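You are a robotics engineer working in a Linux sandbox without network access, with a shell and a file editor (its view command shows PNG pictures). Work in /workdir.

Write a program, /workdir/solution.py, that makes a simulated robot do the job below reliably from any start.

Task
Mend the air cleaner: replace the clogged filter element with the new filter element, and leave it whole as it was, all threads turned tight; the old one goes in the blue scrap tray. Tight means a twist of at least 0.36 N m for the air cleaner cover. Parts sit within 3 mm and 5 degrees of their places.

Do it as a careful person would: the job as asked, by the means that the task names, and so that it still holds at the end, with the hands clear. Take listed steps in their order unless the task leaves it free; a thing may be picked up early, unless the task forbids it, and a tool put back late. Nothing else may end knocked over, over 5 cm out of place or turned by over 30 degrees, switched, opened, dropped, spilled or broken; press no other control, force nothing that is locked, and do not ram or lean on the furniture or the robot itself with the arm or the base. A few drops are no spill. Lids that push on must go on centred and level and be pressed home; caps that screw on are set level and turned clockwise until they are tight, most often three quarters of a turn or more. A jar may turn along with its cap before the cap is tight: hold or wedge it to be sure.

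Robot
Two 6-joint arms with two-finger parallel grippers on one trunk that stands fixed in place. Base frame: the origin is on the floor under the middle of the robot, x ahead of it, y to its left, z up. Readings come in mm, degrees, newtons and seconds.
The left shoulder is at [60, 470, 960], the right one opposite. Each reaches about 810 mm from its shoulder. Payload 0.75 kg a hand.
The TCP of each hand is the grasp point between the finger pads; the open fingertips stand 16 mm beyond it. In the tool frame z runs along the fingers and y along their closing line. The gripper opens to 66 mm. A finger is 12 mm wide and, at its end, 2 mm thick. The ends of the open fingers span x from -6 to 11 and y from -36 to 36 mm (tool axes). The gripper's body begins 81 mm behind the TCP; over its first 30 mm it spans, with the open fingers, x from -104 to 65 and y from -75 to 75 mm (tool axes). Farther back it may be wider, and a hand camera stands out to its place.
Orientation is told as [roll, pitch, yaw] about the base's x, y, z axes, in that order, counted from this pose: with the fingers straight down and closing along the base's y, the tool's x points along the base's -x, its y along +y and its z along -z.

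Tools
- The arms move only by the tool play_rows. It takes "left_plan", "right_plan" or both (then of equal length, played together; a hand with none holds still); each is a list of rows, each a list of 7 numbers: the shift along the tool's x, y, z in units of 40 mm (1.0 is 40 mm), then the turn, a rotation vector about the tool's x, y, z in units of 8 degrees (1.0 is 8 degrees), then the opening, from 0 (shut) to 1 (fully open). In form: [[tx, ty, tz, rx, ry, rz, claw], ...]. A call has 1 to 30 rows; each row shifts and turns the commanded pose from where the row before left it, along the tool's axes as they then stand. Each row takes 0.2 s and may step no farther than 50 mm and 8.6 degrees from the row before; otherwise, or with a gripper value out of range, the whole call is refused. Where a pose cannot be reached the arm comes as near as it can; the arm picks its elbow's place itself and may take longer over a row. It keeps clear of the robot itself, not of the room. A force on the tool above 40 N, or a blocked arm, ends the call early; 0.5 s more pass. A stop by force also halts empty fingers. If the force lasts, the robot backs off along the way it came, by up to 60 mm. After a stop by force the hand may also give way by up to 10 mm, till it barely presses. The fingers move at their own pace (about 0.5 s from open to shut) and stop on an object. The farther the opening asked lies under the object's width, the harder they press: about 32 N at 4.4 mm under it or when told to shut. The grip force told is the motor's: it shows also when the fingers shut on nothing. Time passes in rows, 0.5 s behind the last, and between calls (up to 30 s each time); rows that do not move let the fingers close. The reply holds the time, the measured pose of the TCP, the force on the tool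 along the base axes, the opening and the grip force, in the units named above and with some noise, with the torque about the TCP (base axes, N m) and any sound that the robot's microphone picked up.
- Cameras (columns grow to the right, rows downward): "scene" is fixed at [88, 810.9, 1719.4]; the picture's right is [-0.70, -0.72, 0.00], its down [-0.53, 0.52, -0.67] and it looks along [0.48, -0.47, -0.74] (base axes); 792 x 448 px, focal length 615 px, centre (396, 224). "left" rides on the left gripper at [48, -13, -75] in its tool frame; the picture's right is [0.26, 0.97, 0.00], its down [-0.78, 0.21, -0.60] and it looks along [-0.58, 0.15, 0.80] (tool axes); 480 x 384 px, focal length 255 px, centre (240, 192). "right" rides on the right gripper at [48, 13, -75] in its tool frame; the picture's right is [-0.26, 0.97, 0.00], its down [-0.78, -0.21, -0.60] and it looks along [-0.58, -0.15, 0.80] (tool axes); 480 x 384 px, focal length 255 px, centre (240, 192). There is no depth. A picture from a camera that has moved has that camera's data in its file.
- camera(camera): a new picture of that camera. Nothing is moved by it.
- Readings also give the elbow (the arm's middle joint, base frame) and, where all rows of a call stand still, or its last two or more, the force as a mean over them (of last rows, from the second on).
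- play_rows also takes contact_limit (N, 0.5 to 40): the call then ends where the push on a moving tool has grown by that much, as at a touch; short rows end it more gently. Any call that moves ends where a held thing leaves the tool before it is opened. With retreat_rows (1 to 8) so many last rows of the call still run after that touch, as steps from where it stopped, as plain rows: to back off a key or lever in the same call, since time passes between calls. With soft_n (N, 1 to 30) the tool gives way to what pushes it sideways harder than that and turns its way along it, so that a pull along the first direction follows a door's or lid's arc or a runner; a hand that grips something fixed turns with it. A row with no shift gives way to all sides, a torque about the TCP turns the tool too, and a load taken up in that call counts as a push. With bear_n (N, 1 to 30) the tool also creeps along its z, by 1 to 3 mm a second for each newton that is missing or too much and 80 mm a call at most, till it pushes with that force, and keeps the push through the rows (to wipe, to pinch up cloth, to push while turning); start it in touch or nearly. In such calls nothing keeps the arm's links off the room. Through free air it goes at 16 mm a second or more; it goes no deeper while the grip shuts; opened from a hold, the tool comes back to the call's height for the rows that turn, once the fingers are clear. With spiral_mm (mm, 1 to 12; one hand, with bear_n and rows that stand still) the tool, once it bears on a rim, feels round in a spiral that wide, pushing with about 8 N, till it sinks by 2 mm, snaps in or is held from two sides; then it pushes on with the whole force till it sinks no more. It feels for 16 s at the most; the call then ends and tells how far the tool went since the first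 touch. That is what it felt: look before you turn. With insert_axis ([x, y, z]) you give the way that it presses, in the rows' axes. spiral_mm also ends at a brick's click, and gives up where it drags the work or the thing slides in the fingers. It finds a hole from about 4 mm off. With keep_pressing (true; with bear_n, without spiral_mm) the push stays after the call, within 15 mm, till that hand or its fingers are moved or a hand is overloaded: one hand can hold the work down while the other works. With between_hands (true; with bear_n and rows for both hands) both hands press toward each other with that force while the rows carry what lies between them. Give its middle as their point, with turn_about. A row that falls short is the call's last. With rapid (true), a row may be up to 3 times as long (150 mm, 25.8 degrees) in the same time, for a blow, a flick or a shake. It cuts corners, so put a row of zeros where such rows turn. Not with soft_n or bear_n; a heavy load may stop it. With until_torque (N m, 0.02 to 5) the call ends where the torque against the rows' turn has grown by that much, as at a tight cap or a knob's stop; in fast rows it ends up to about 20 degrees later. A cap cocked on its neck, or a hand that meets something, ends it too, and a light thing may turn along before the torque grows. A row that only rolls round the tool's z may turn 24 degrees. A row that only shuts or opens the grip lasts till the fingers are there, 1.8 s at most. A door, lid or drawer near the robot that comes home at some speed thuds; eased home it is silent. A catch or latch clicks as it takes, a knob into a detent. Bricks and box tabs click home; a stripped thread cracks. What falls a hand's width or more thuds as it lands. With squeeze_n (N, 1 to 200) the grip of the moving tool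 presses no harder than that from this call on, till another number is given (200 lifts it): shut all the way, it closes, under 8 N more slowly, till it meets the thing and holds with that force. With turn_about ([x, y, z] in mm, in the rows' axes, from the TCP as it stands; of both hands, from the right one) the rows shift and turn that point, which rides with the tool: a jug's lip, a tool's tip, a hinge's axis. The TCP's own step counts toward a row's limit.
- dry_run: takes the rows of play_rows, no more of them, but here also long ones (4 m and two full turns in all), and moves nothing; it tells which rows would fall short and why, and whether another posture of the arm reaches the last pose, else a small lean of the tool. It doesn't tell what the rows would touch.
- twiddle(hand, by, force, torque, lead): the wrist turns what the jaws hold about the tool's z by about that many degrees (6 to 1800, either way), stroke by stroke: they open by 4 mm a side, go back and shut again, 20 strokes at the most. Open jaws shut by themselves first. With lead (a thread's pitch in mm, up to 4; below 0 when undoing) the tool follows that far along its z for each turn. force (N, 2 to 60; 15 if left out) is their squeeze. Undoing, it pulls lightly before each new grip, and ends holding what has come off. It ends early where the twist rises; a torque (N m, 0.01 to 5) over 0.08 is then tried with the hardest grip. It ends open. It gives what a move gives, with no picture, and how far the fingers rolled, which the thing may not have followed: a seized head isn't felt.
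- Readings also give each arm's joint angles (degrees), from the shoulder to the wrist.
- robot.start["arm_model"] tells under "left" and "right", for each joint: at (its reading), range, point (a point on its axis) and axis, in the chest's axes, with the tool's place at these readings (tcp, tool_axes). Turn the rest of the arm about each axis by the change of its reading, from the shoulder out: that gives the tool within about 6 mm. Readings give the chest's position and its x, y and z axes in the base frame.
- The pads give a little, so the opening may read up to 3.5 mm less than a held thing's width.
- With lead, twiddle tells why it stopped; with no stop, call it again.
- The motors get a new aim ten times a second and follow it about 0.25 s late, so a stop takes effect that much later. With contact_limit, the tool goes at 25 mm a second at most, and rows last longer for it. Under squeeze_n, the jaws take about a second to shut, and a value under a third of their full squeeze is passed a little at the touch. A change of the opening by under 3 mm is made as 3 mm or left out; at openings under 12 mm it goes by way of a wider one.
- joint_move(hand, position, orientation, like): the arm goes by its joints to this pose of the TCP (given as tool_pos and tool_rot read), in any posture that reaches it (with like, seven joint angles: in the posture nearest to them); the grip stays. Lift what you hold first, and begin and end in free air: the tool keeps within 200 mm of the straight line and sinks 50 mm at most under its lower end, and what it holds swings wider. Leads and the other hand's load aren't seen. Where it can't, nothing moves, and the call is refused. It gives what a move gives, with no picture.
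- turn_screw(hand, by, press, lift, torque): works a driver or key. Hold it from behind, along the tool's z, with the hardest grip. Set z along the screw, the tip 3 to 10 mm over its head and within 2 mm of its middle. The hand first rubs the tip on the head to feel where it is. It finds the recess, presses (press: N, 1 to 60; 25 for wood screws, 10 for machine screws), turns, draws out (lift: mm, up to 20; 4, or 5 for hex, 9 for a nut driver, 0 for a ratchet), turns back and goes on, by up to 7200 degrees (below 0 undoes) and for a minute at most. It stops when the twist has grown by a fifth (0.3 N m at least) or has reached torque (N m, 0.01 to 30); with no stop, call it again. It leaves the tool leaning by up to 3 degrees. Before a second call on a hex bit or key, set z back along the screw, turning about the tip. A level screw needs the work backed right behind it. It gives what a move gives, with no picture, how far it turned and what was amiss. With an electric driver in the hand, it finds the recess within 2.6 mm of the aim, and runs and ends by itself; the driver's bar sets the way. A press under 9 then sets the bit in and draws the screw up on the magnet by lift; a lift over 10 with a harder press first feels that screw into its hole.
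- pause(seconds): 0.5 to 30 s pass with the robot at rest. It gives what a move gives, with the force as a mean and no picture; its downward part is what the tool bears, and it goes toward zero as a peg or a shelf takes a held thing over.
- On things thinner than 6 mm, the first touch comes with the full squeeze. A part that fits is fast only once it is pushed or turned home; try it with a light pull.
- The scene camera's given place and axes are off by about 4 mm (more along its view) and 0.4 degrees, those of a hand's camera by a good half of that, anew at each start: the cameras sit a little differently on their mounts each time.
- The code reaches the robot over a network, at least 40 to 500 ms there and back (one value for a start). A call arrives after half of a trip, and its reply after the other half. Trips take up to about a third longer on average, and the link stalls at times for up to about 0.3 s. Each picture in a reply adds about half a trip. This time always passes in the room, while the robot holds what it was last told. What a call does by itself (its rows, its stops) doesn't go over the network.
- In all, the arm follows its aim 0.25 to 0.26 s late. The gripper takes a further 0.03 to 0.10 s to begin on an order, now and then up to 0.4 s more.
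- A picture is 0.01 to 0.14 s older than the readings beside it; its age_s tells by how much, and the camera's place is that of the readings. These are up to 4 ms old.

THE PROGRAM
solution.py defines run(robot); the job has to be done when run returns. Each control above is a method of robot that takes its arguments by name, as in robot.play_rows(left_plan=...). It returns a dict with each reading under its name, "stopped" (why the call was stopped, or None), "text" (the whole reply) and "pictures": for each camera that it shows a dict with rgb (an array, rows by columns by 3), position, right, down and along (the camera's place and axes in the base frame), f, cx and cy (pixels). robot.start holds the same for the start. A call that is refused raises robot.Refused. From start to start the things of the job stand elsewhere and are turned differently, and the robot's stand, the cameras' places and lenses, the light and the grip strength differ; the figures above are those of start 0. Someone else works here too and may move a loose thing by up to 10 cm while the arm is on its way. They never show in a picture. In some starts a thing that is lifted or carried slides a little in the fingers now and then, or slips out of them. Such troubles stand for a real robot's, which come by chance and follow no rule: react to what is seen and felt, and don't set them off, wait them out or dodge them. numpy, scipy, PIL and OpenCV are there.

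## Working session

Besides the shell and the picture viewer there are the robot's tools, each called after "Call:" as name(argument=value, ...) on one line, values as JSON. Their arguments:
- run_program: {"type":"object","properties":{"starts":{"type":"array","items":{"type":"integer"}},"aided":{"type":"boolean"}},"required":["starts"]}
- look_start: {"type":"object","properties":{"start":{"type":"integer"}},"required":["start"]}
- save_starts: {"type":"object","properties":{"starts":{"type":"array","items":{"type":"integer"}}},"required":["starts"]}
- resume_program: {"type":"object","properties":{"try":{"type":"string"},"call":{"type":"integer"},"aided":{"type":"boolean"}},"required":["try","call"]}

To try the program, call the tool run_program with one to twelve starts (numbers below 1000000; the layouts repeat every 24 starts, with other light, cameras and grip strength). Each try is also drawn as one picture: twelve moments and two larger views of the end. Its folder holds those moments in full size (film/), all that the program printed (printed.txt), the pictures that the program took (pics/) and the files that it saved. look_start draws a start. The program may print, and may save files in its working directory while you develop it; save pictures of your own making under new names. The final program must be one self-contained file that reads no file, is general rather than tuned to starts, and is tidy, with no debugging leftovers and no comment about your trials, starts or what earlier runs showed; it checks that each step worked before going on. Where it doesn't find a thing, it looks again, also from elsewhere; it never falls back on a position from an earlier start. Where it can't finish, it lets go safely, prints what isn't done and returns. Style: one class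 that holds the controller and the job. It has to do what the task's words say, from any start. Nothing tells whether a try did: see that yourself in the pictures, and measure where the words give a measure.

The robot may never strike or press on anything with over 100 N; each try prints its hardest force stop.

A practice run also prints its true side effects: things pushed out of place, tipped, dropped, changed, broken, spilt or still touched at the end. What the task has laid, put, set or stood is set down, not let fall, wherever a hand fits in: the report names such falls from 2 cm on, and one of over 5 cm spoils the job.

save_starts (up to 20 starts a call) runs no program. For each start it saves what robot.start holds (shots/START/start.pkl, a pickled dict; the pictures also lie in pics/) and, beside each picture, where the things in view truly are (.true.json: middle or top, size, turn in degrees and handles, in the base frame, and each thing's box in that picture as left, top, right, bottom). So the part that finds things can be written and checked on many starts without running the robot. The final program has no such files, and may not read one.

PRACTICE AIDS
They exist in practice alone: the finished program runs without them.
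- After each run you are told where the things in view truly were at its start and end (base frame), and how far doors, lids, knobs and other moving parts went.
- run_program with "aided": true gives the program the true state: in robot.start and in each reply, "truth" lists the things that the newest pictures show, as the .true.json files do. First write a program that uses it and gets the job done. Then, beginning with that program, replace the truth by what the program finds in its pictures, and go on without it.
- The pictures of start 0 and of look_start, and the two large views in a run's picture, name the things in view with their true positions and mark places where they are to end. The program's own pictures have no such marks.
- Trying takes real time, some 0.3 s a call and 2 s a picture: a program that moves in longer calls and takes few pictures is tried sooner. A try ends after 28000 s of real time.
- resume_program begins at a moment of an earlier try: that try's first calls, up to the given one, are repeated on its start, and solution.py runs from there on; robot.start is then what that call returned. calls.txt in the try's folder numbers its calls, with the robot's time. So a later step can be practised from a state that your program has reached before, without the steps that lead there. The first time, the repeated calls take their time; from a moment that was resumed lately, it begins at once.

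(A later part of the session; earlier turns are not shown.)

Call:
run_program(starts=[43,44,45,46,47,48,49,50,51,53,54,55])

```text
start 43: the program ran to its end; ended at 593 s after 358 calls; force stops 0; side effects: none; picture: runs/018_start43/film.png
truly, at the start (base frame, mm): new filter element middle [331.0, -226.0, 771.0], turned -150.0 degrees; air cleaner cover middle [420.0, -60.0, 900.0], turned -90.0 degrees; intake scrap top [389.0, 145.0, 744.0], turned -103.0 degrees; blue scrap tray middle [389.0, 145.0, 755.0], turned -103.0 degrees
truly, at the end (base frame, mm): air cleaner cover middle [420.0, -60.0, 900.0], turned -93.0 degrees; clogged filter element middle [388.0, 145.0, 775.0], turned -79.0 degrees; intake scrap top [389.0, 145.0, 744.0], turned -103.0 degrees
Done: the new element is in, the cover tight, the old element in the tray.

start 44: the program ran to its end; ended at 547 s after 348 calls; force stops 0; side effects: none; picture: runs/018_start44/film.png
truly, at the start (base frame, mm): new filter element middle [454.0, -138.0, 771.0], turned -119.0 degrees; air cleaner cover middle [420.0, 140.0, 900.0], turned -90.0 degrees; intake scrap top [390.0, 309.0, 744.0], turned -58.0 degrees; blue scrap tray middle [390.0, 309.0, 755.0], turned -58.0 degrees
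truly, at the end (base frame, mm): air cleaner cover middle [420.0, 140.0, 900.0], turned 86.0 degrees; clogged filter element middle [390.0, 309.0, 775.0], turned -126.0 degrees; intake scrap top [390.0, 309.0, 744.0], turned -58.0 degrees; blue scrap tray middle [390.0, 309.0, 755.0], turned -58.0 degrees
Done: the new element is in, the cover tight, the old element in the tray.

start 45: the program ran to its end; ended at 1442 s after 811 calls; force stops 0; side effects: none; picture: runs/018_start45/film.png
truly, at the start (base frame, mm): new filter element middle [419.0, -215.0, 771.0], turned 26.0 degrees; air cleaner cover middle [420.0, 40.0, 900.0], turned -90.0 degrees; intake scrap top [381.0, 212.0, 744.0], turned -78.0 degrees; blue scrap tray middle [381.0, 212.0, 755.0], turned -78.0 degrees
truly, at the end (base frame, mm): air cleaner cover middle [420.0, 40.0, 900.0], turned -107.0 degrees; clogged filter element middle [381.0, 210.0, 775.0], turned -114.0 degrees
Setback: the cover does not screw down to its seat.
Setback: the cover slipped out of the left hand.
Setback: the cover does not screw down to its seat.
Done: the new element is in, the cover tight, the old element in the tray.

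start 46: the program ran to its end; ended at 624 s after 378 calls; force stops 0; side effects: none; picture: runs/018_start46/film.png
truly, at the start (base frame, mm): new filter element middle [430.0, -350.0, 771.0], turned 179.0 degrees; air cleaner cover middle [370.0, -60.0, 900.0], turned -90.0 degrees; intake scrap top [365.0, 191.0, 744.0], turned -104.0 degrees; blue scrap tray middle [365.0, 191.0, 755.0], turned -104.0 degrees
truly, at the end (base frame, mm): air cleaner cover middle [370.0, -60.0, 900.0], turned 127.0 degrees; clogged filter element middle [367.0, 191.0, 775.0], turned 90.0 degrees; intake scrap top [365.0, 191.0, 744.0], turned -104.0 degrees
Done: the new element is in, the cover tight, the old element in the tray.

start 47: the program ran to its end; ended at 562 s after 382 calls; force stops 0; side effects: none; picture: runs/018_start47/film.png
truly, at the start (base frame, mm): new filter element middle [315.0, -122.0, 771.0], turned 34.0 degrees; air cleaner cover middle [370.0, 40.0, 900.0], turned -90.0 degrees; intake scrap top [373.0, 256.0, 744.0], turned -96.0 degrees; blue scrap tray middle [373.0, 256.0, 755.0], turned -96.0 degrees
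truly, at the end (base frame, mm): air cleaner cover middle [370.0, 40.0, 900.0], turned 88.0 degrees; clogged filter element middle [375.0, 255.0, 775.0], turned 42.0 degrees; intake scrap top [373.0, 256.0, 744.0], turned -96.0 degrees; air cleaner leaflet middle [622.0, 427.0, 873.0], turned -102.0 degrees
Setback: the cover slipped out of the left hand.
Done: the new element is in, the cover tight, the old element in the tray.

start 48: the program ran to its end; ended at 608 s after 410 calls; force stops 0; side effects: none; picture: runs/018_start48/film.png
truly, at the start (base frame, mm): new filter element middle [518.0, -96.0, 771.0], turned -20.0 degrees; air cleaner cover middle [470.0, 140.0, 900.0], turned -90.0 degrees; intake scrap top [443.0, 313.0, 744.0], turned -117.0 degrees; blue scrap tray middle [443.0, 313.0, 755.0], turned -117.0 degrees
truly, at the end (base frame, mm): air cleaner cover middle [470.0, 140.0, 900.0], turned 87.0 degrees; clogged filter element middle [444.0, 310.0, 775.0], turned 69.0 degrees; intake scrap top [443.0, 313.0, 744.0], turned -117.0 degrees; blue scrap tray middle [443.0, 313.0, 755.0], turned -117.0 degrees
Done: the new element is in, the cover tight, the old element in the tray.

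start 49: the program ran to its end; ended at 609 s after 376 calls; force stops 0; side effects: none; picture: runs/018_start49/film.png
truly, at the start (base frame, mm): new filter element middle [288.0, -180.0, 771.0], turned -71.0 degrees; air cleaner cover middle [370.0, 40.0, 900.0], turned -90.0 degrees; intake scrap top [454.0, 310.0, 744.0], turned -120.0 degrees; blue scrap tray middle [454.0, 310.0, 755.0], turned -120.0 degrees
truly, at the end (base frame, mm): air cleaner cover middle [370.0, 40.0, 900.0], turned 87.0 degrees; clogged filter element middle [455.0, 307.0, 775.0], turned -41.0 degrees; intake scrap top [454.0, 310.0, 744.0], turned -120.0 degrees; blue scrap tray middle [454.0, 310.0, 755.0], turned -120.0 degrees
Done: the new element is in, the cover tight, the old element in the tray.

start 50: the program ran to its end; ended at 498 s after 365 calls; force stops 0; side effects: none; picture: runs/018_start50/film.png
truly, at the start (base frame, mm): new filter element middle [511.0, -83.0, 771.0], turned 1.0 degrees; air cleaner cover middle [370.0, -160.0, 900.0], turned -90.0 degrees; intake scrap top [343.0, 94.0, 744.0], turned -71.0 degrees; blue scrap tray middle [343.0, 94.0, 755.0], turned -71.0 degrees
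truly, at the end (base frame, mm): air cleaner cover middle [370.0, -160.0, 900.0], turned -94.0 degrees; clogged filter element middle [341.0, 88.0, 775.0], turned 30.0 degrees; intake scrap top [343.0, 94.0, 744.0], turned -71.0 degrees
Done: the new element is in, the cover tight, the old element in the tray.

start 51: the program ran to its end; ended at 549 s after 375 calls; force stops 0; side effects: none; picture: runs/018_start51/film.png
truly, at the start (base frame, mm): new filter element middle [384.0, 112.0, 771.0], turned 146.0 degrees; air cleaner cover middle [420.0, 40.0, 900.0], turned -90.0 degrees; intake scrap top [389.0, 274.0, 744.0], turned -60.0 degrees; blue scrap tray middle [389.0, 274.0, 755.0], turned -60.0 degrees
truly, at the end (base frame, mm): air cleaner cover middle [420.0, 40.0, 900.0], turned -93.0 degrees; clogged filter element middle [391.0, 273.0, 775.0], turned -113.0 degrees; intake scrap top [389.0, 274.0, 744.0], turned -60.0 degrees
Done: the new element is in, the cover tight, the old element in the tray.

start 53: the program ran to its end; ended at 575 s after 419 calls; force stops 0; side effects: none; picture: runs/018_start53/film.png
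truly, at the start (base frame, mm): new filter element middle [321.0, -203.0, 771.0], turned -136.0 degrees; air cleaner cover middle [370.0, 40.0, 900.0], turned -90.0 degrees; intake scrap top [435.0, 205.0, 744.0], turned -69.0 degrees; blue scrap tray middle [435.0, 205.0, 755.0], turned -69.0 degrees
truly, at the end (base frame, mm): air cleaner cover middle [370.0, 40.0, 900.0], turned 85.0 degrees; clogged filter element middle [436.0, 204.0, 775.0], turned 174.0 degrees; intake scrap top [435.0, 205.0, 744.0], turned -69.0 degrees
Setback: the new element slipped out of the right hand.
Done: the new element is in, the cover tight, the old element in the tray.

start 54: the program ran to its end; ended at 549 s after 366 calls; force stops 0; side effects: none; picture: runs/018_start54/film.png
truly, at the start (base frame, mm): new filter element middle [364.0, -118.0, 771.0], turned -116.0 degrees; air cleaner cover middle [320.0, 90.0, 900.0], turned -90.0 degrees; intake scrap top [439.0, 373.0, 744.0], turned -65.0 degrees; blue scrap tray middle [439.0, 373.0, 755.0], turned -65.0 degrees
truly, at the end (base frame, mm): air cleaner cover middle [320.0, 90.0, 900.0], turned 88.0 degrees; clogged filter element middle [442.0, 373.0, 775.0], turned 162.0 degrees; intake scrap top [439.0, 373.0, 744.0], turned -65.0 degrees; blue scrap tray middle [439.0, 373.0, 755.0], turned -65.0 degrees
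Done: the new element is in, the cover tight, the old element in the tray.

start 55: the program ran to its end; ended at 518 s after 353 calls; force stops 0; side effects: none; picture: runs/018_start55/film.png
truly, at the start (base frame, mm): new filter element middle [353.0, -155.0, 771.0], turned -7.0 degrees; air cleaner cover middle [370.0, 90.0, 900.0], turned -90.0 degrees; intake scrap top [400.0, 235.0, 744.0], turned -122.0 degrees; blue scrap tray middle [400.0, 235.0, 755.0], turned -122.0 degrees
truly, at the end (base frame, mm): air cleaner cover middle [370.0, 90.0, 900.0], turned 87.0 degrees; clogged filter element middle [400.0, 235.0, 775.0], turned -161.0 degrees; intake scrap top [400.0, 235.0, 744.0], turned -122.0 degrees
Done: the new element is in, the cover tight, the old element in the tray.
```

```bash
cd /workdir/runs; grep -nE "^STEP|HOLD|TOUCH|SEE .* cover|pull_tight|shut/|screw_down.*stopped" 018_start45/out.txt | awk -F: '$1>280' | cut -c1-185 | head -90
```

```text
286:TOUCH -0.3
298:SEE 270 cover [  -5.4  377.5 -117.4] top [ -5.1 377.8 -51.4] tilt [0.3 0.2] yaw -12 m 0.96 s 0.96 n 87 y 0.00 sd [0.5 0.6 0.8 0.7 0.6 0.5]
302:SEE 274 cover [  -6.   377.3 -117.1] top [ -5.2 377.5 -51.1] tilt [0.6 0.2] yaw -12 m 0.96 s 0.96 n 87 y 0.00 sd [0.4 0.4 0.6 0.5 0.5 0.4]
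309:  281 l shut/pick/put_cover_on t491 [ -5.3 377.9 -23.9] err [-0.1  0.3 -0.9  0.2 -0.   0.5] trim [-3.1  4.4 -3.5] j7 3 F [0.6, -0.3, 3.9] Tz 0.06 w 11.1 33.0
318:SEE 290 cover [ 0.7  3.2 97.1] top [ -3.9   7.3 162.8] tilt [-3.9  3.6] yaw 88 m 0.98 s 0.44 n 42 y 0.00 sd [0.9 1.  0.7 0.9 0.4 1.8]
319:HOLD True [ 0.4 -0.1 93.1] change [-2.   0.3 -1.  -0.1 -1.5  0.1]
327:SEE 298 cover [ 1.3 -1.5 24.7] top [ 1.5 -1.3 90.7] tilt [0.1 0.1] yaw 88 m 1.00 s 0.45 n 43 y 0.00 sd [0.9 1.  0.6 0.9 0.4 1.8]
328:HOLD True [ 0.4  0.2 93.1] change [ 0.   0.2 -0.1 -0.3  0.   0.7]
345:TOUCH 1.6
349:SEE 318 cover [-0.4 -0.1  3.5] top [ 0.2  0.2 69.5] tilt [0.5 0.2] yaw -138 m 0.95 s 0.74 n 72 y 0.00 sd [0.3 0.3 0.5 0.4 0.3 0.3]
352:  321 l shut/grip_wing/screw_down/put_cover_ t558 [ -0.3  -0.3 100.2] err [-0.3 -0.3  2.6 -0.1 -0.1  0.3] trim [-1.2 -0.2  1.2] j7 -92 F [-11.3, 14.1, 0.4] Tz -0.03 w 11.1 32.6
356:SEE 325 cover [-0.8  0.1  2.9] top [ 0.2  0.3 68.9] tilt [0.8 0.1] yaw 42 m 0.96 s 0.78 n 80 y 0.00 sd [0.3 0.3 0.4 0.3 0.3 0.3]
364:  333 l shut/grip_wing/screw_down/put_cover_ t581 [ 0.2 -0.2 97.7] err [ 0.2 -0.2  0.7 -0.1 -0.2 -0. ] trim [1.4 2.  8.5] j7 -92 F [3.6, -5.0, 0.0] Tz 0.02 w 11.1 33.0
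368:SEE 337 cover [-0.5  0.1  2.5] top [ 0.1  0.2 68.5] tilt [0.5 0.1] yaw 42 m 0.95 s 0.77 n 74 y 0.00 sd [0.3 0.3 0.5 0.4 0.3 0.3]
372:  341 l shut/grip_wing/screw_down/put_cover_ t599 [ 0.6  0.2 97.9] err [ 0.6  0.2  1.4 -0.1 -0.2  0.2] trim [-0.7  0.8  5.3] j7 -92 F [-2.5, 2.5, -0.1] Tz -0.02 w 11.1 32.8
376:SEE 345 cover [-0.2  0.3  2. ] top [ 0.3  0.3 68. ] tilt [ 0.4 -0. ] yaw 42 m 0.95 s 0.75 n 72 y 0.00 sd [0.3 0.3 0.5 0.4 0.3 0.3]
378:  347 l shut/grip_wing/screw_down/put_cover_ t614 [-0.2 -0.4 95.5] err [-0.2 -0.4 -0.5  0.1 -0.1  0.1] trim [-0.8  1.2  5.3] j7 -92 F [0.3, 0.0, -0.1] Tz -0.02 w 11.1 33.2
382:SEE 351 cover [-0.4  0.2  1.3] top [ 0.1  0.2 67.3] tilt [ 0.5 -0. ] yaw 42 m 0.95 s 0.79 n 76 y 0.00 sd [0.3 0.3 0.5 0.4 0.3 0.3]
384:  353 l shut/grip_wing/screw_down/put_cover_ t629 [ 0.2  0.1 96.5] err [ 0.2  0.1  1.1 -0.1 -0.1  0.1] trim [-0.6  0.6  3.5] j7 -92 F [7.0, -8.5, 3.8] Tz 0.0 w 11.1 33.2
388:SEE 357 cover [-1.   0.   2.2] top [ 0.1  0.3 68.2] tilt [0.9 0.3] yaw 42 m 0.96 s 0.78 n 80 y 0.00 sd [0.3 0.3 0.5 0.4 0.3 0.3]
390:  359 l shut/grip_wing/screw_down/put_cover_ t644 [-0.3 -0.3 97.2] err [-0.3 -0.3  0.9 -0.1  0.   0.4] trim [-0.9  0.9  3.5] j7 -93 F [-10.8, 14.0, -3.6] Tz -0.02 w 11.1 32.9
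396:STEP take_cover_off
398:SEE 366 cover [-0.2 -0.6  0.6] top [ 0.5 -0.4 66.6] tilt [0.5 0.2] yaw 42 m 0.93 s 0.90 n 84 y 0.00 sd [0.4 0.4 0.6 0.5 0.4 0.4]
406:  374 l shut/grip_wing/unscrew/take_cover_of t672 [ 0.4  0.6 94.2] err [ 0.4  0.6 -0.5  0.1 -0.1 -0.1] trim [-0.6  1.5 -2.4] j7 88 F [-5.3, 7.2, 0.3] Tz 0.03 w 11.1 33.1
410:SEE 378 cover [-1.  -0.8  2. ] top [ 0.  -0.3 68. ] tilt [0.9 0.4] yaw 40 m 0.96 s 0.75 n 72 y 0.00 sd [0.3 0.3 0.4 0.4 0.3 0.3]
414:  382 l shut/grip_wing/unscrew/take_cover_of t686 [-0.4 -0.3 94.6] err [-0.4 -0.3 -1.5  0.1  0.1 -0.3] trim [0.6 1.2 7.2] j7 90 F [12.3, -15.0, 4.4] Tz 0.04 w 11.1 33.4
418:SEE 386 cover [-1.5 -0.3  1.4] top [-0.4  0.1 67.4] tilt [0.9 0.4] yaw 41 m 0.96 s 0.75 n 73 y 0.00 sd [0.3 0.3 0.5 0.4 0.3 0.3]
422:  390 l shut/grip_wing/unscrew/take_cover_of t699 [ 0.8  0.6 93.6] err [ 0.8  0.6 -1.9  0.1  0.1  0. ] trim [-1.7 -0.  11. ] j7 90 F [11.1, -13.2, -0.7] Tz -0.02 w 11.1 33.4
426:SEE 394 cover [-1.1 -1.   2.2] top [-0.  -0.4 68.2] tilt [0.9 0.5] yaw 41 m 0.96 s 0.80 n 77 y 0.00 sd [0.3 0.3 0.4 0.4 0.3 0.3]
429:  397 l shut/grip_wing/unscrew/take_cover_of t712 [-0.4 -0.3 98.2] err [-0.4 -0.3  1.9 -0.3 -0.3 -0.1] trim [-0.8  0.6  4.4] j7 90 F [-6.9, 9.8, -1.1] Tz 0.02 w 11.1 33.1
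433:SEE 401 cover [-1.2 -0.6  3.1] top [-0.1 -0.2 69. ] tilt [0.9 0.3] yaw 41 m 0.96 s 0.80 n 77 y 0.00 sd [0.3 0.3 0.5 0.4 0.3 0.3]
435:  403 l shut/grip_wing/unscrew/take_cover_of t724 [ 0.4  0.2 98.6] err [ 0.4  0.2  1.5 -0.3 -0.3 -0.3] trim [-1.1  0.9  1.1] j7 90 F [0.4, -0.9, 2.9] Tz 0.01 w 11.1 33.4
442:SEE 410 cover [-0.9 -0.8  3.2] top [ 0.1 -0.4 69.2] tilt [0.9 0.4] yaw 41 m 0.96 s 0.78 n 75 y 0.00 sd [0.3 0.3 0.4 0.4 0.3 0.3]
444:  412 l shut/grip_wing/unscrew/take_cover_of t739 [-0.3 -0.5 97.9] err [-0.3 -0.5  0.6 -0.2  0.1 -0.1] trim [-0.7  0.7  1.1] j7 89 F [-2.1, 3.4, 0.0] Tz -0.01 w 11.1 33.1
450:SEE 418 cover [-0.9 -1.   3.7] top [-0.  -0.6 69.7] tilt [0.8 0.4] yaw 41 m 0.92 s 0.73 n 70 y 0.00 sd [0.3 0.3 0.4 0.4 0.3 0.3]
456:  424 l shut/grip_wing/unscrew/take_cover_of t759 [ 0.3  0.2 95.7] err [ 0.3  0.2 -2.1  0.3 -0.1 -0. ] trim [-1.8  0.8 -2.7] j7 89 F [-10.4, 11.7, 0.1] Tz -0.03 w 11.1 33.1
464:STEP take_cover_off
472:SEE 439 cover [ 0.1 -0.9  3.6] top [-0.2 -0.7 69.6] tilt [-0.3  0.2] yaw 39 m 1.00 s 0.95 n 89 y 0.00 sd [0.4 0.4 0.7 0.4 0.9 0.7]
474:SEE 441 cover [-0.9 -1.   3.8] top [-0.  -0.5 69.8] tilt [0.8 0.5] yaw 38 m 0.97 s 0.97 n 93 y 0.00 sd [0.3 0.4 0.5 0.4 0.4 0.4]
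480:  447 l shut/grip_wing/unscrew/take_cover_of t798 [ 0.8  0.5 93.7] err [ 0.8  0.5 -4.2  0.4  0.2 -0.2] trim [ 1.5 -0.5  5.7] j7 92 F [-2.2, 3.3, 0.4] Tz -0.02 w 11.1 32.9
494:SEE 461 cover [ -9.9 378.8 -59.5] top [ -7.5 378.2   6.4] tilt [ 2.1 -0.6] yaw -13 m 0.96 s 0.44 n 43 y 0.00 sd [0.5 1.  0.6 0.9 0.3 0.8]
495:HOLD True [-1.2  0.  93.8] change [-0.4  0.3 -0.3 -0.2  0.5  0.7]
502:SEE 468 cover [ -5.1 378.1 -94.1] top [ -5.2 378.2 -28.1] tilt [-0.1  0.1] yaw -12 m 0.98 s 0.45 n 44 y 0.00 sd [0.5 1.  0.6 0.9 0.3 0.8]
503:HOLD True [-1.1 -0.  93.8] change [ 0. -0.  0.  0.  0. -0.]
512:TOUCH -4.5
520:STEP fit_new_element
523:STEP put_cover_on
525:SEE 487 cover [  -5.   378.1 -117.4] top [ -4.6 378.1 -51.4] tilt [0.3 0.1] yaw -11 m 0.95 s 0.95 n 86 y 0.00 sd [0.5 0.6 0.8 0.7 0.5 0.5]
534:SEE 496 cover [  -5.1  377.9 -117.6] top [ -4.6 378.1 -51.6] tilt [0.5 0.2] yaw -12 m 0.96 s 0.96 n 88 y 0.00 sd [0.4 0.4 0.6 0.5 0.4 0.4]
541:  503 l shut/pick/put_cover_on t886 [ -5.7 377.7 -24.6] err [-1.1 -0.4 -1.1 -0.1  0.3 -0.1] trim [ 0.5 -0.7  1.2] j7 4 F [0.1, 0.7, 3.6] Tz -0.05 w 11.1 33.2
550:SEE 512 cover [-3.8  5.4 87.6] top [ -7.6   8.5 153.5] tilt [-3.3  2.7] yaw 88 m 1.00 s 0.44 n 42 y 0.00 sd [0.9 1.  0.7 0.9 0.4 1.8]
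551:HOLD True [-0.5 -0.1 92.6] change [-3.   0.2 -1.5 -0.1 -1.5  0.4]
562:SEE 523 cover [-0.5 -1.3 22.1] top [-0.4 -1.5 88. ] tilt [ 0.1 -0.2] yaw 89 m 1.00 s 0.44 n 42 y 0.00 sd [0.9 1.  0.7 0.9 0.4 1.8]
563:HOLD True [-0.4 -0.  92.5] change [-0.2  0.  -0.1 -0.  -0.2  0. ]
579:TOUCH -0.9
583:SEE 542 cover [-0.4  0.1  2.5] top [ 0.2  0.2 68.5] tilt [0.4 0.1] yaw -138 m 0.93 s 0.73 n 71 y 0.00 sd [0.3 0.3 0.5 0.4 0.3 0.3]
586:  545 l shut/grip_wing/screw_down/put_cover_ t955 [ 0.2 -0.6 97.5] err [ 0.2 -0.6  1.   0.1  0.1  0.2] trim [ 1.3 -2.1 10.3] j7 -93 F [8.7, -10.2, 11.5] Tz -0.02 w 11.1 33.4
590:SEE 549 cover [-0.4  0.3  2.8] top [ 0.1  0.2 68.8] tilt [ 0.5 -0.1] yaw 42 m 0.96 s 0.74 n 72 y 0.00 sd [0.3 0.3 0.5 0.4 0.3 0.3]
596:  555 l shut/grip_wing/screw_down/put_cover_ t975 [ 0.6  0.5 99.8] err [ 0.6  0.5  2.9 -0.1 -0.3  0.3] trim [ 3.3 -0.3 24. ] j7 -92 F [11.7, -15.1, 4.3] Tz 0.03 w 11.1 33.1
600:SEE 559 cover [-0.1 -0.3  2.3] top [ 0.4 -0.1 68.3] tilt [0.4 0.2] yaw 42 m 0.95 s 0.78 n 75 y 0.00 sd [0.3 0.3 0.5 0.4 0.3 0.3]
602:  561 l shut/grip_wing/screw_down/put_cover_ t990 [ 0.2  0.3 98.1] err [ 0.2  0.3  1.7 -0.3 -0.4  0.3] trim [ 2.7  0.3 21.3] j7 -92 F [3.8, -5.2, -0.2] Tz 0.01 w 11.1 33.4
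606:SEE 565 cover [-0.9  0.9  1.9] top [-0.3  0.8 67.9] tilt [ 0.5 -0.1] yaw -138 m 0.95 s 0.80 n 77 y 0.00 sd [0.3 0.3 0.5 0.4 0.3 0.3]
609:  568 l shut/grip_wing/screw_down/put_cover_ t1006 [ 0.1  0.3 97.5] err [ 0.1  0.3  1.5 -0.3 -0.2 -0. ] trim [ 1.9  0.2 15.8] j7 -92 F [-7.6, 8.9, -0.6] Tz -0.03 w 11.1 33.2
613:SEE 572 cover [-1.1  0.1  1.6] top [ 0.   0.5 67.6] tilt [1.  0.3] yaw 42 m 0.95 s 0.76 n 78 y 0.00 sd [0.3 0.3 0.5 0.4 0.3 0.3]
620:  579 l shut/grip_wing/screw_down/put_cover_ t1028 [ 0.6  0.2 98.5] err [ 0.6  0.2  2.8  0.1 -0.1  0.2] trim [ 2.  -1.  11.8] j7 -92 F [0.4, 0.6, 3.6] Tz -0.04 w 11.1 33.4
626:STEP take_cover_off
628:SEE 586 cover [-0.8 -0.8  0.9] top [ 0.1 -0.4 66.9] tilt [0.8 0.3] yaw 42 m 0.96 s 0.96 n 92 y 0.00 sd [0.3 0.4 0.5 0.4 0.4 0.4]
634:  592 l shut/grip_wing/unscrew/take_cover_of t1053 [-0.3 -0.1 94.4] err [-0.3 -0.1 -0.6 -0.2 -0.2 -0.3] trim [ 2.5 -0.8  7.2] j7 88 F [-5.1, 6.6, -0.2] Tz 0.04 w 11.1 33.3
638:SEE 596 cover [-0.4 -1.5  1.8] top [ 0.4 -0.9 67.8] tilt [0.7 0.5] yaw 40 m 0.97 s 0.77 n 75 y 0.00 sd [0.3 0.3 0.4 0.4 0.3 0.3]
640:  598 l shut/grip_wing/unscrew/take_cover_of t1064 [ 0.3  0.3 93.3] err [ 0.3  0.3 -2.5  0.   0.1  0. ] trim [ 2.6 -1.2  8.7] j7 90 F [-7.8, 8.6, 0.1] Tz -0.02 w 11.1 33.0
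644:SEE 602 cover [-0.9 -0.6  2.1] top [ 0.1 -0.1 68.1] tilt [0.8 0.4] yaw 40 m 0.97 s 0.79 n 76 y 0.00 sd [0.3 0.3 0.4 0.4 0.3 0.3]
650:  608 l shut/grip_wing/unscrew/take_cover_of t1080 [-0.5 -0.  93.4] err [-0.5 -0.  -2.7  0.   0.1 -0.2] trim [ 2.9 -1.2 19.4] j7 90 F [-6.6, 7.0, -8.2] Tz 0.0 w 11.1 32.5
654:SEE 612 cover [-0.6 -1.1  2.5] top [ 0.2 -0.5 68.5] tilt [0.7 0.5] yaw 40 m 0.97 s 0.77 n 75 y 0.00 sd [0.3 0.3 0.5 0.4 0.3 0.3]
656:  614 l shut/grip_wing/unscrew/take_cover_of t1091 [  0.4   0.5 101.3] err [ 0.4  0.5  4.7 -0.3  0.  -0.1] trim [ 2.5 -1.4 19.4] j7 90 F [-1.8, 1.3, 0.3] Tz 0.0 w 11.1 32.9
660:SEE 618 cover [-0.9 -0.9  3.1] top [ 0.1 -0.3 69. ] tilt [0.9 0.5] yaw 41 m 0.95 s 0.79 n 76 y 0.00 sd [0.3 0.3 0.5 0.4 0.3 0.3]
663:  621 l shut/grip_wing/unscrew/take_cover_of t1104 [ 0.1 -0.1 97.4] err [ 0.1 -0.1  0.3 -0.2 -0.1 -0.4] trim [ 2.1 -1.  13.9] j7 90 F [4.3, -4.4, 0.0] Tz -0.04 w 11.1 32.4
669:SEE 627 cover [-0.6 -1.1  5. ] top [ 0.3 -0.5 71. ] tilt [0.8 0.5] yaw 41 m 0.95 s 0.77 n 74 y 0.00 sd [0.3 0.3 0.4 0.4 0.3 0.3]
671:  629 l shut/grip_wing/unscrew/take_cover_of t1119 [  0.1  -0.4 104.2] err [ 0.1 -0.4  5.1 -0.5 -0.1  0.1] trim [ 2.  -1.5 13.9] j7 89 F [10.5, -12.2, 9.5] Tz 0.02 w 11.1 32.9
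683:SEE 641 cover [ -8.7 379.  -65.4] top [ -6.9 378.1   0.6] tilt [ 1.5 -0.8] yaw -13 m 0.96 s 0.48 n 46 y 0.00 sd [0.5 0.6 0.6 0.6 0.3 0.7]
684:HOLD True [  0.4   0.1 100.4] change [ 0.6  0.8  6.3 -0.5  0.1  0.6]
691:SEE 648 cover [ -3.9 378.2 -93.8] top [ -4.5 378.4 -27.8] tilt [-0.5  0.2] yaw -12 m 1.00 s 0.50 n 48 y 0.00 sd [0.5 0.6 0.6 0.6 0.3 0.7]
692:HOLD True [  0.4   0.  100.4] change [-0.  -0.1  0.1  0.1 -0.  -0. ]
702:TOUCH -4.7
711:STEP fit_new_element
714:STEP put_cover_on
716:SEE 669 cover [  -4.7  377.9 -117.6] top [ -4.4 378.1 -51.6] tilt [0.2 0.2] yaw -12 m 0.96 s 0.96 n 87 y 0.00 sd [0.5 0.6 0.8 0.7 0.5 0.5]
721:SEE 674 cover [  -4.9  378.3 -117.5] top [ -4.4 378.5 -51.5] tilt [0.4 0.2] yaw -12 m 0.95 s 0.95 n 86 y 0.00 sd [0.4 0.4 0.6 0.6 0.5 0.4]
728:  681 l shut/pick/put_cover_on t1203 [ -5.4 378.8 -23.7] err [-0.9  0.2 -0.3 -0.2 -0.  -0.1] trim [-1.4  0.6  0.9] j7 4 F [3.0, -0.5, 7.6] Tz -0.01 w 11.1 32.7
737:SEE 690 cover [-3.9  5.7 87.2] top [ -7.7   9.2 153. ] tilt [-3.3  3.1] yaw 87 m 1.00 s 0.44 n 42 y 0.00 sd [0.9 1.  0.7 0.9 0.4 1.8]
738:HOLD True [-0.8 -0.1 93.6] change [-2.3  0.2 -0.5 -0.1 -0.9  0.4]
```

```bash
cd /workdir/runs; grep -n -B7 -A8 "^TOUCH" 018_start46/out.txt | tail -16 | cut -c1-185; for r in 016_* 017_* 018_*; do echo "$r first $(grep -A1 'travel/unscrew' $r/out.txt | grep SEE | head -1 | sed -E 's/.* cover \[ *([-0-9.]+) +([-0-9.]+) +([-0-9.]+) *\].*/\3/') seq $(awk '/^STEP put_cover/{f=1} f' $r/out.txt | grep -E 'SEE .* cover \[ *-?[0-9]\.[0-9]* +-?[0-9]\.[0-9]* +-?[0-9]\.[0-9]* *\]' | sed -E 's/.* cover \[ *([-0-9.]+) +([-0-9.]+) +([-0-9.]+) *\].*/\3/' | tr '\n' ' ')"; done
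```

```text
296-  270 r lower/lower/put_cover_on t421 [ -0.8  -0.1 114.1] err [-0.6  0.3  2.9  0.5 -0.1  0. ] trim [-0.9 -2.   8.5] j7 -37 F [3.2, 4.0, -1.0] Tz -0.03 w 11.2 25.4
297-  271 r lower/lower/put_cover_on t423 [  0.2  -0.8 113.4] err [ 0.3 -0.5  5.2  0.3 -0.4  0. ] trim [-0.5 -2.3  8.5] j7 -37 F [7.8, 9.2, 1.5] Tz -0.01 w 11.2 24.9
298-  272 r lower/lower/put_cover_on t424 [ -1.2  -1.8 112.8] err [-1.  -1.4  7.7 -0.  -0.1  0. ] trim [-0.8 -1.9  8.5] j7 -37 F [-6.8, -8.7, -5.1] Tz -0.02 w 11.2 24.5
299-  273 r lower/lower/put_cover_on t425 [ -1.   -1.5 112.9] err [-0.8 -1.1 10.7  0.1 -0.1  0.1] trim [-0.  -1.   8.5] j7 -38 F [-5.1, -7.5, -1.9] Tz 0.02 w 11.2 24.6
300-  274 r lower/lower/put_cover_on t426 [ -0.3  -0.8 110.9] err [-0.1 -0.4 11.7  0.1 -0.1  0.1] trim [ 0.6 -0.2  8.5] j7 -38 F [-5.7, -7.8, -1.3] Tz 0.0 w 11.2 24.9
301-  275 r lower/lower/put_cover_on t428 [  0.5   0.3 108.7] err [ 0.7  0.7 12.5  0.3 -0.3 -0.1] trim [0.6 0.1 8.5] j7 -37 F [-4.6, -6.1, -1.6] Tz -0.01 w 11.2 25.6
302-  276 r lower/lower/put_cover_on t429 [  1.3   1.3 106.9] err [ 1.5  1.7 13.7  0.4 -0.4 -0.1] trim [ 0.1 -0.4  8.5] j7 -37 F [1.1, 2.6, 3.8] Tz 0.01 w 11.2 25.0
303:TOUCH 9.8
304-  277 r roll/screw_down/put_cover_on t433 [ -0.2  -0.3 103.5] err [-0.1  0.1 10.4 -0.1  0.2  0.4] trim [ 0.1 -0.4  8.5] j7 88 F [-4.4, -6.1, -2.1] Tz 0.01 w 11.2 25.0
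305-  278 r open/screw_down/put_cover_on t434 [  0.6   0.6 103.5] err [ 0.8  1.  10.3  0.1 -0.   0. ] trim [ 0.1 -0.4  8.5] j7 88 F [-0.2, 0.3, 0.6] Tz 0.01 w 66.0 0.0
306-  279 r roll/screw_down/put_cover_on t437 [  0.1  -0.3 103.4] err [ 0.2  0.1 10.2 -0.   0.  -0.6] trim [ 0.1 -0.4  8.5] j7 -91 F [-6.0, -8.2, -2.9] Tz -0.01 w 66.0 0.0
307-SEE 280 cover [-0.5  0.8  3.7] top [ 0.3 -0.1 69.7] tilt [ 0.7 -0.8] yaw 146 m 0.95 s 0.80 n 77 y 0.00 sd [0.3 0.3 0.5 0.4 0.3 0.3]
308-  281 r slide/grip_wing/screw_down/put_cover t438 [ 1.1  2.6 99.9] err [ 1.1  2.6  4.7 -0.2 -0.4  0. ] trim [-0.  -0.5  1.3] j7 -93 F [3.5, 3.6, 4.1] Tz 0.0 w 66.0 0.0
309-  282 r settle/grip_wing/screw_down/put_cove t440 [ 1.2  0.4 94.5] err [ 1.2  0.4 -0.7 -0.1  0.2  0.2] trim [-0.8 -2.3 -2. ] j7 -93 F [4.5, 5.4, 2.8] Tz 0.0 w 66.0 0.1
310-  283 r settle/grip_wing/screw_down/put_cove t441 [ 0.5 -0.6 89.2] err [ 0.5 -0.6 -6.  -0.3  0.3  0.2] trim [-1.7 -2.6 -2. ] j7 -93 F [8.2, 10.1, 1.6] Tz -0.01 w 66.0 0.0
311-  284 r settle/grip_wing/screw_down/put_cove t442 [-0.8 -2.3 89. ] err [-0.8 -2.3 -6.2 -0.7  0.6  0.2] trim [-2.  -2.1  2.2] j7 -93 F [-1.9, -3.3, -5.5] Tz -0.03 w 66.0 0.1
016_start10 first 0.5 seq 
016_start16 first 0.6 seq 
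016_start17 first 0.2 seq 
016_start19 first -0. seq 2.8 2.9 2.2 1.5 1.4 1. 0.1 -0.5 
016_start2 first 0.5 seq 
016_start22 first 0.4 seq 3.3 2.7 2.4 1.8 1. 0.7 0.2 -0.4 -0.2 
016_start3 first -0.1 seq 
016_start6 first 0.3 seq 
017_start24 first 0.4 seq 
017_start25 first 0.4 seq 
017_start28 first -0.3 seq 
017_start29 first -0.3 seq 3.3 2.8 1.6 2.3 2.5 1.6 1.5 0.6 0.8 0.2 0.3 0.6 
017_start31 first -0.1 seq 3.4 2.8 2.5 1.9 1.3 0.8 0.5 0.2 
017_start32 first -0.1 seq 
017_start33 first -0. seq 
017_start35 first 0. seq 
017_start37 first 0.1 seq 3.6 2.9 2.5 1.9 1.6 1.1 0.9 0.9 
017_start38 first 0.1 seq 
017_start39 first 0.1 seq 
017_start42 first -0. seq 3.3 3. 2.7 2.4 2.3 2.1 1.4 1. 0.9 0.2 0.2 -0. 
018_start43 first 0.6 seq 
018_start44 first 0.2 seq 
018_start45 first 0.3 seq 2.5 2.8 2.3 1.9 1.6 0.9 1.8 2.1 2.5 3.1 5. 3.6 3.5 2.8 2. 1.4 -0.6 0.8 1.8 0.5 
018_start46 first 0.1 seq 
018_start47 first 0.2 seq 3.4 2.8 2.4 2.1 1.5 1.2 0.6 0.5 
018_start48 first 0. seq 
018_start49 first 0.1 seq 
018_start50 first 0.2 seq 
018_start51 first -0. seq 
018_start53 first 0.4 seq 3.4 3. 2.3 1.8 1.3 0.8 0.5 0.2 
018_start54 first 0.2 seq 
018_start55 first 0.3 seq 
```

```bash
cd /workdir/runs; grep -n -A5 "open/let_go/set_down/fit_new" 018_start4[4679]/out.txt 018_start55/out.txt -h | cut -c1-170; grep -c LAG 018_*/out.txt | tr '\n' ' '
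```

```text
262:  237 r open/let_go/set_down/fit_new_element t354 [ 0.1 -1.2 35.6] err [-0.8 -2.   6.9 -0.5  0.4 -0.2] trim [-0.1 -3.5  0.8] j7 -156 F [0.9, 2.7, 2.7] Tz 0.02 w 65.9 
263-  238 r settle/let_go/set_down/fit_new_eleme t356 [-1.  -3.3 36.8] err [-1.9 -4.1 -8.8 -1.7  0.8 -0.2] trim [ 0.5 -2.1  0.8] j7 -157 F [3.8, 7.6, -0.2] Tz -0.08 w 65.
264-  239 r settle/let_go/set_down/fit_new_eleme t357 [ 0.9 -0.3 45.1] err [ 0.  -1.1 -0.5 -0.9  0.3 -0.1] trim [1.8 0.7 6.9] j7 -158 F [-5.1, -10.0, -0.7] Tz 0.01 w 65.9
265-  240 r slide/let_go/set_down/fit_new_elemen t358 [-4.8 -7.8 46.6] err [  1.9  -0.2 -10.3  -0.7   0.2   0.1] trim [1.8 1.5 6.9] j7 -156 F [10.9, 19.0, -1.6] Tz -0.02 
266-  241 r slide/let_go/set_down/fit_new_elemen t360 [-13.  -14.8  66.4] err [ 1.4  1.2 -1.8 -0.2  0.1 -0.1] trim [ 0.4  1.6 14.1] j7 -155 F [9.4, 17.5, -0.8] Tz -0.05 w
267-  242 r slide/let_go/set_down/fit_new_elemen t361 [-20.8 -25.   78.9] err [ 1.2 -0.5 -0.6 -0.3  0.1 -0. ] trim [-0.6  0.7 14.1] j7 -154 F [8.6, 16.7, -0.7] Tz -0.1 w 
--
254:  229 r open/let_go/set_down/fit_new_element t364 [-2.2 -0.5 40.8] err [-2.5 -0.9 -1.7 -0.6  0.5  0.4] trim [-1.7 -1.1 -5.2] j7 -163 F [-3.6, -5.6, 0.3] Tz 0.05 w 66.
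255-  230 r settle/let_go/set_down/fit_new_eleme t365 [-1.2 -2.  40.5] err [ -1.4  -2.4 -10.4  -0.9   0.5  -0. ] trim [ 0.  -0.5 -5.2] j7 -162 F [-2.3, -1.9, -3.6] Tz 0.1
256-  231 r settle/let_go/set_down/fit_new_eleme t366 [-1.3 -2.3 41.8] err [-1.6 -2.7 -9.  -1.1  0.6 -0. ] trim [1.  1.1 2. ] j7 -163 F [0.9, 2.6, -6.4] Tz 0.02 w 66.0 0.
257-  232 r settle/let_go/set_down/fit_new_eleme t367 [ 0.5  0.9 47.7] err [ 0.2  0.5 -3.1 -0.4  0.3  0. ] trim [2.1 3.  8.4] j7 -163 F [-0.1, 2.4, -4.9] Tz 0.0 w 66.0 0.
258-  233 r slide/let_go/set_down/fit_new_elemen t369 [-2.  -3.1 69.2] err [ 4.1  3.7  5.6  0.6 -0.5 -0.2] trim [ 2.   2.7 10.5] j7 -163 F [6.2, 8.8, -3.3] Tz 0.09 w 66.0
259-  234 r slide/let_go/set_down/fit_new_elemen t370 [ -9.6 -13.   78.5] err [ 2.8  0.9  2.   0.3 -0.2 -0.5] trim [-0.9  0.1  6.6] j7 -163 F [6.9, 8.5, -2.7] Tz 0.06 w 6
--
259:  235 r open/let_go/set_down/fit_new_element t336 [-0.1 -0.3 41. ] err [-0.   0.  -3.2  0.1  0.2 -0.2] trim [-0.1 -0.1 -3.1] j7 -1 F [0.0, -1.8, 0.6] Tz 0.0 w 66.0 0.
260-  236 r settle/let_go/set_down/fit_new_eleme t337 [-0.3  0.1 47.3] err [-0.3  0.4 -3.8 -0.2  0.3 -0.1] trim [-0.1 -0.2 -3.1] j7 -1 F [-6.6, -10.1, -1.7] Tz -0.03 w 66
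261-  237 r slide/let_go/set_down/fit_new_elemen t338 [-2.7 -3.5 52.5] err [ -0.7   0.4 -14.   -0.8   0.6  -0.2] trim [ 0.1 -0.5 -0.4] j7 -1 F [9.9, 15.3, -1.1] Tz 0.0 w 
262-  238 r slide/let_go/set_down/fit_new_elemen t340 [-6.1 -8.2 73.8] err [-2.  -0.8 -8.2 -1.1  0.7  0.3] trim [ 0.6 -0.7  9.4] j7 -1 F [2.1, 3.9, -4.0] Tz -0.01 w 66.0 
263-  239 r slide/let_go/set_down/fit_new_elemen t342 [ -6.3 -10.5  95.6] err [-0.2  0.5 -1.9 -0.3  0.2  0. ] trim [ 2.  -0.2 15.1] j7 -1 F [1.5, 2.9, -4.6] Tz 0.03 w 66.
264-SEE 240 new element [ 0.9  0.4 -2. ] top [ 0.   0.7 60. ] tilt [-0.8  0.2] yaw 60 m 0.97 s 0.97 n 112 y 0.73 sd [ 0.2  0.1  0.3  1.2 11.4  9.6]
--
274:  247 r open/let_go/set_down/fit_new_element t386 [-1.9  0.1 42. ] err [-2.1  0.1 14.4  0.2  0.3  0.1] trim [-2.7 -0.9 13.5] j7 -1 F [0.7, 1.1, 0.1] Tz 0.02 w 66.0 0.
275-  248 r settle/let_go/set_down/fit_new_eleme t388 [-2.  -3.3 54.7] err [-2.2 -3.2  2.7 -1.2  0.8  0.1] trim [-1.2 -1.  13.5] j7 -1 F [-2.2, -4.3, -3.7] Tz -0.02 w 66.
276-  249 r settle/let_go/set_down/fit_new_eleme t389 [ 0.7 -0.1 58.5] err [ 0.5 -0.   6.5 -0.4  0.2 -0.2] trim [ 0.3  1.2 11.6] j7 -1 F [2.7, 5.3, -0.1] Tz 0.03 w 66.0 0
277-  250 r slide/let_go/set_down/fit_new_elemen t391 [-0.2 -2.7 61. ] err [ 1.6  0.9 -6.5 -0.4  0.1 -0.2] trim [-0.   1.2  7.1] j7 -1 F [9.1, 15.3, -1.1] Tz -0.02 w 66.0
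278-  251 r slide/let_go/set_down/fit_new_elemen t392 [-3.9 -8.5 76.6] err [-0.1 -1.5 -6.4 -1.   0.4 -0.1] trim [-1.2  0.6 11.6] j7 -1 F [2.7, 3.2, -4.3] Tz 0.06 w 66.0 0
279-  252 r slide/let_go/set_down/fit_new_elemen t394 [-6.5 -9.7 96.3] err [-0.7  0.8 -2.2 -0.2  0.3  0.4] trim [-1.1  1.7 16.2] j7 -1 F [0.3, 3.0, -5.1] Tz 0.03 w 66.0 0
--
255:  229 r open/let_go/set_down/fit_new_element t327 [ 0.7  1.7 43. ] err [ 0.7  1.5  4.4  0.7 -0.5  0.1] trim [-3.5 -2.  -6.3] j7 0 F [2.8, 5.7, 0.1] Tz 0.0 w 66.1 0.0
256-  230 r settle/let_go/set_down/fit_new_eleme t328 [-3.7 -5.3 42.5] err [ -3.7  -5.5 -10.5  -2.    1.2   0.1] trim [-4.  -3.1 -6.3] j7 0 F [-3.7, -7.7, -0.5] Tz 0.02 w
257-  231 r settle/let_go/set_down/fit_new_eleme t329 [-2.  -2.4 48.2] err [-2.  -2.6 -4.8 -1.2  0.8  0.1] trim [-1.5  0.8  1.1] j7 0 F [-3.1, -5.9, -1.3] Tz 0.01 w 66.1 
258-  232 r settle/let_go/set_down/fit_new_eleme t330 [-0.9 -0.6 49.6] err [-0.9 -0.8 -3.4 -0.7  0.5  0.1] trim [-0.1  2.6  4.4] j7 0 F [-3.0, -5.1, -1.1] Tz 0.04 w 66.1 
259-  233 r slide/let_go/set_down/fit_new_elemen t332 [-2.7 -3.8 60.5] err [ 1.2  2.8 -6.5 -0.1  0.1  0.1] trim [0.5 3.2 6.8] j7 0 F [8.2, 15.2, -1.3] Tz 0.01 w 66.1 0.0
260-  234 r slide/let_go/set_down/fit_new_elemen t333 [ -7.7 -11.8  80.3] err [ 0.2  1.6 -0.6 -0.   0.1  0.1] trim [-0.3  1.2 11.3] j7 0 F [7.8, 15.2, -2.1] Tz 0.01 w 66.
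018_start43/out.txt:0 018_start44/out.txt:0 018_start45/out.txt:0 018_start46/out.txt:0 018_start47/out.txt:0 018_start48/out.txt:0 018_start49/out.txt:2 018_start50/out.txt:0 018_start51/out.txt:0 018_start53/out.txt:1 018_start54/out.txt:0 018_start55/out.txt:0 
```

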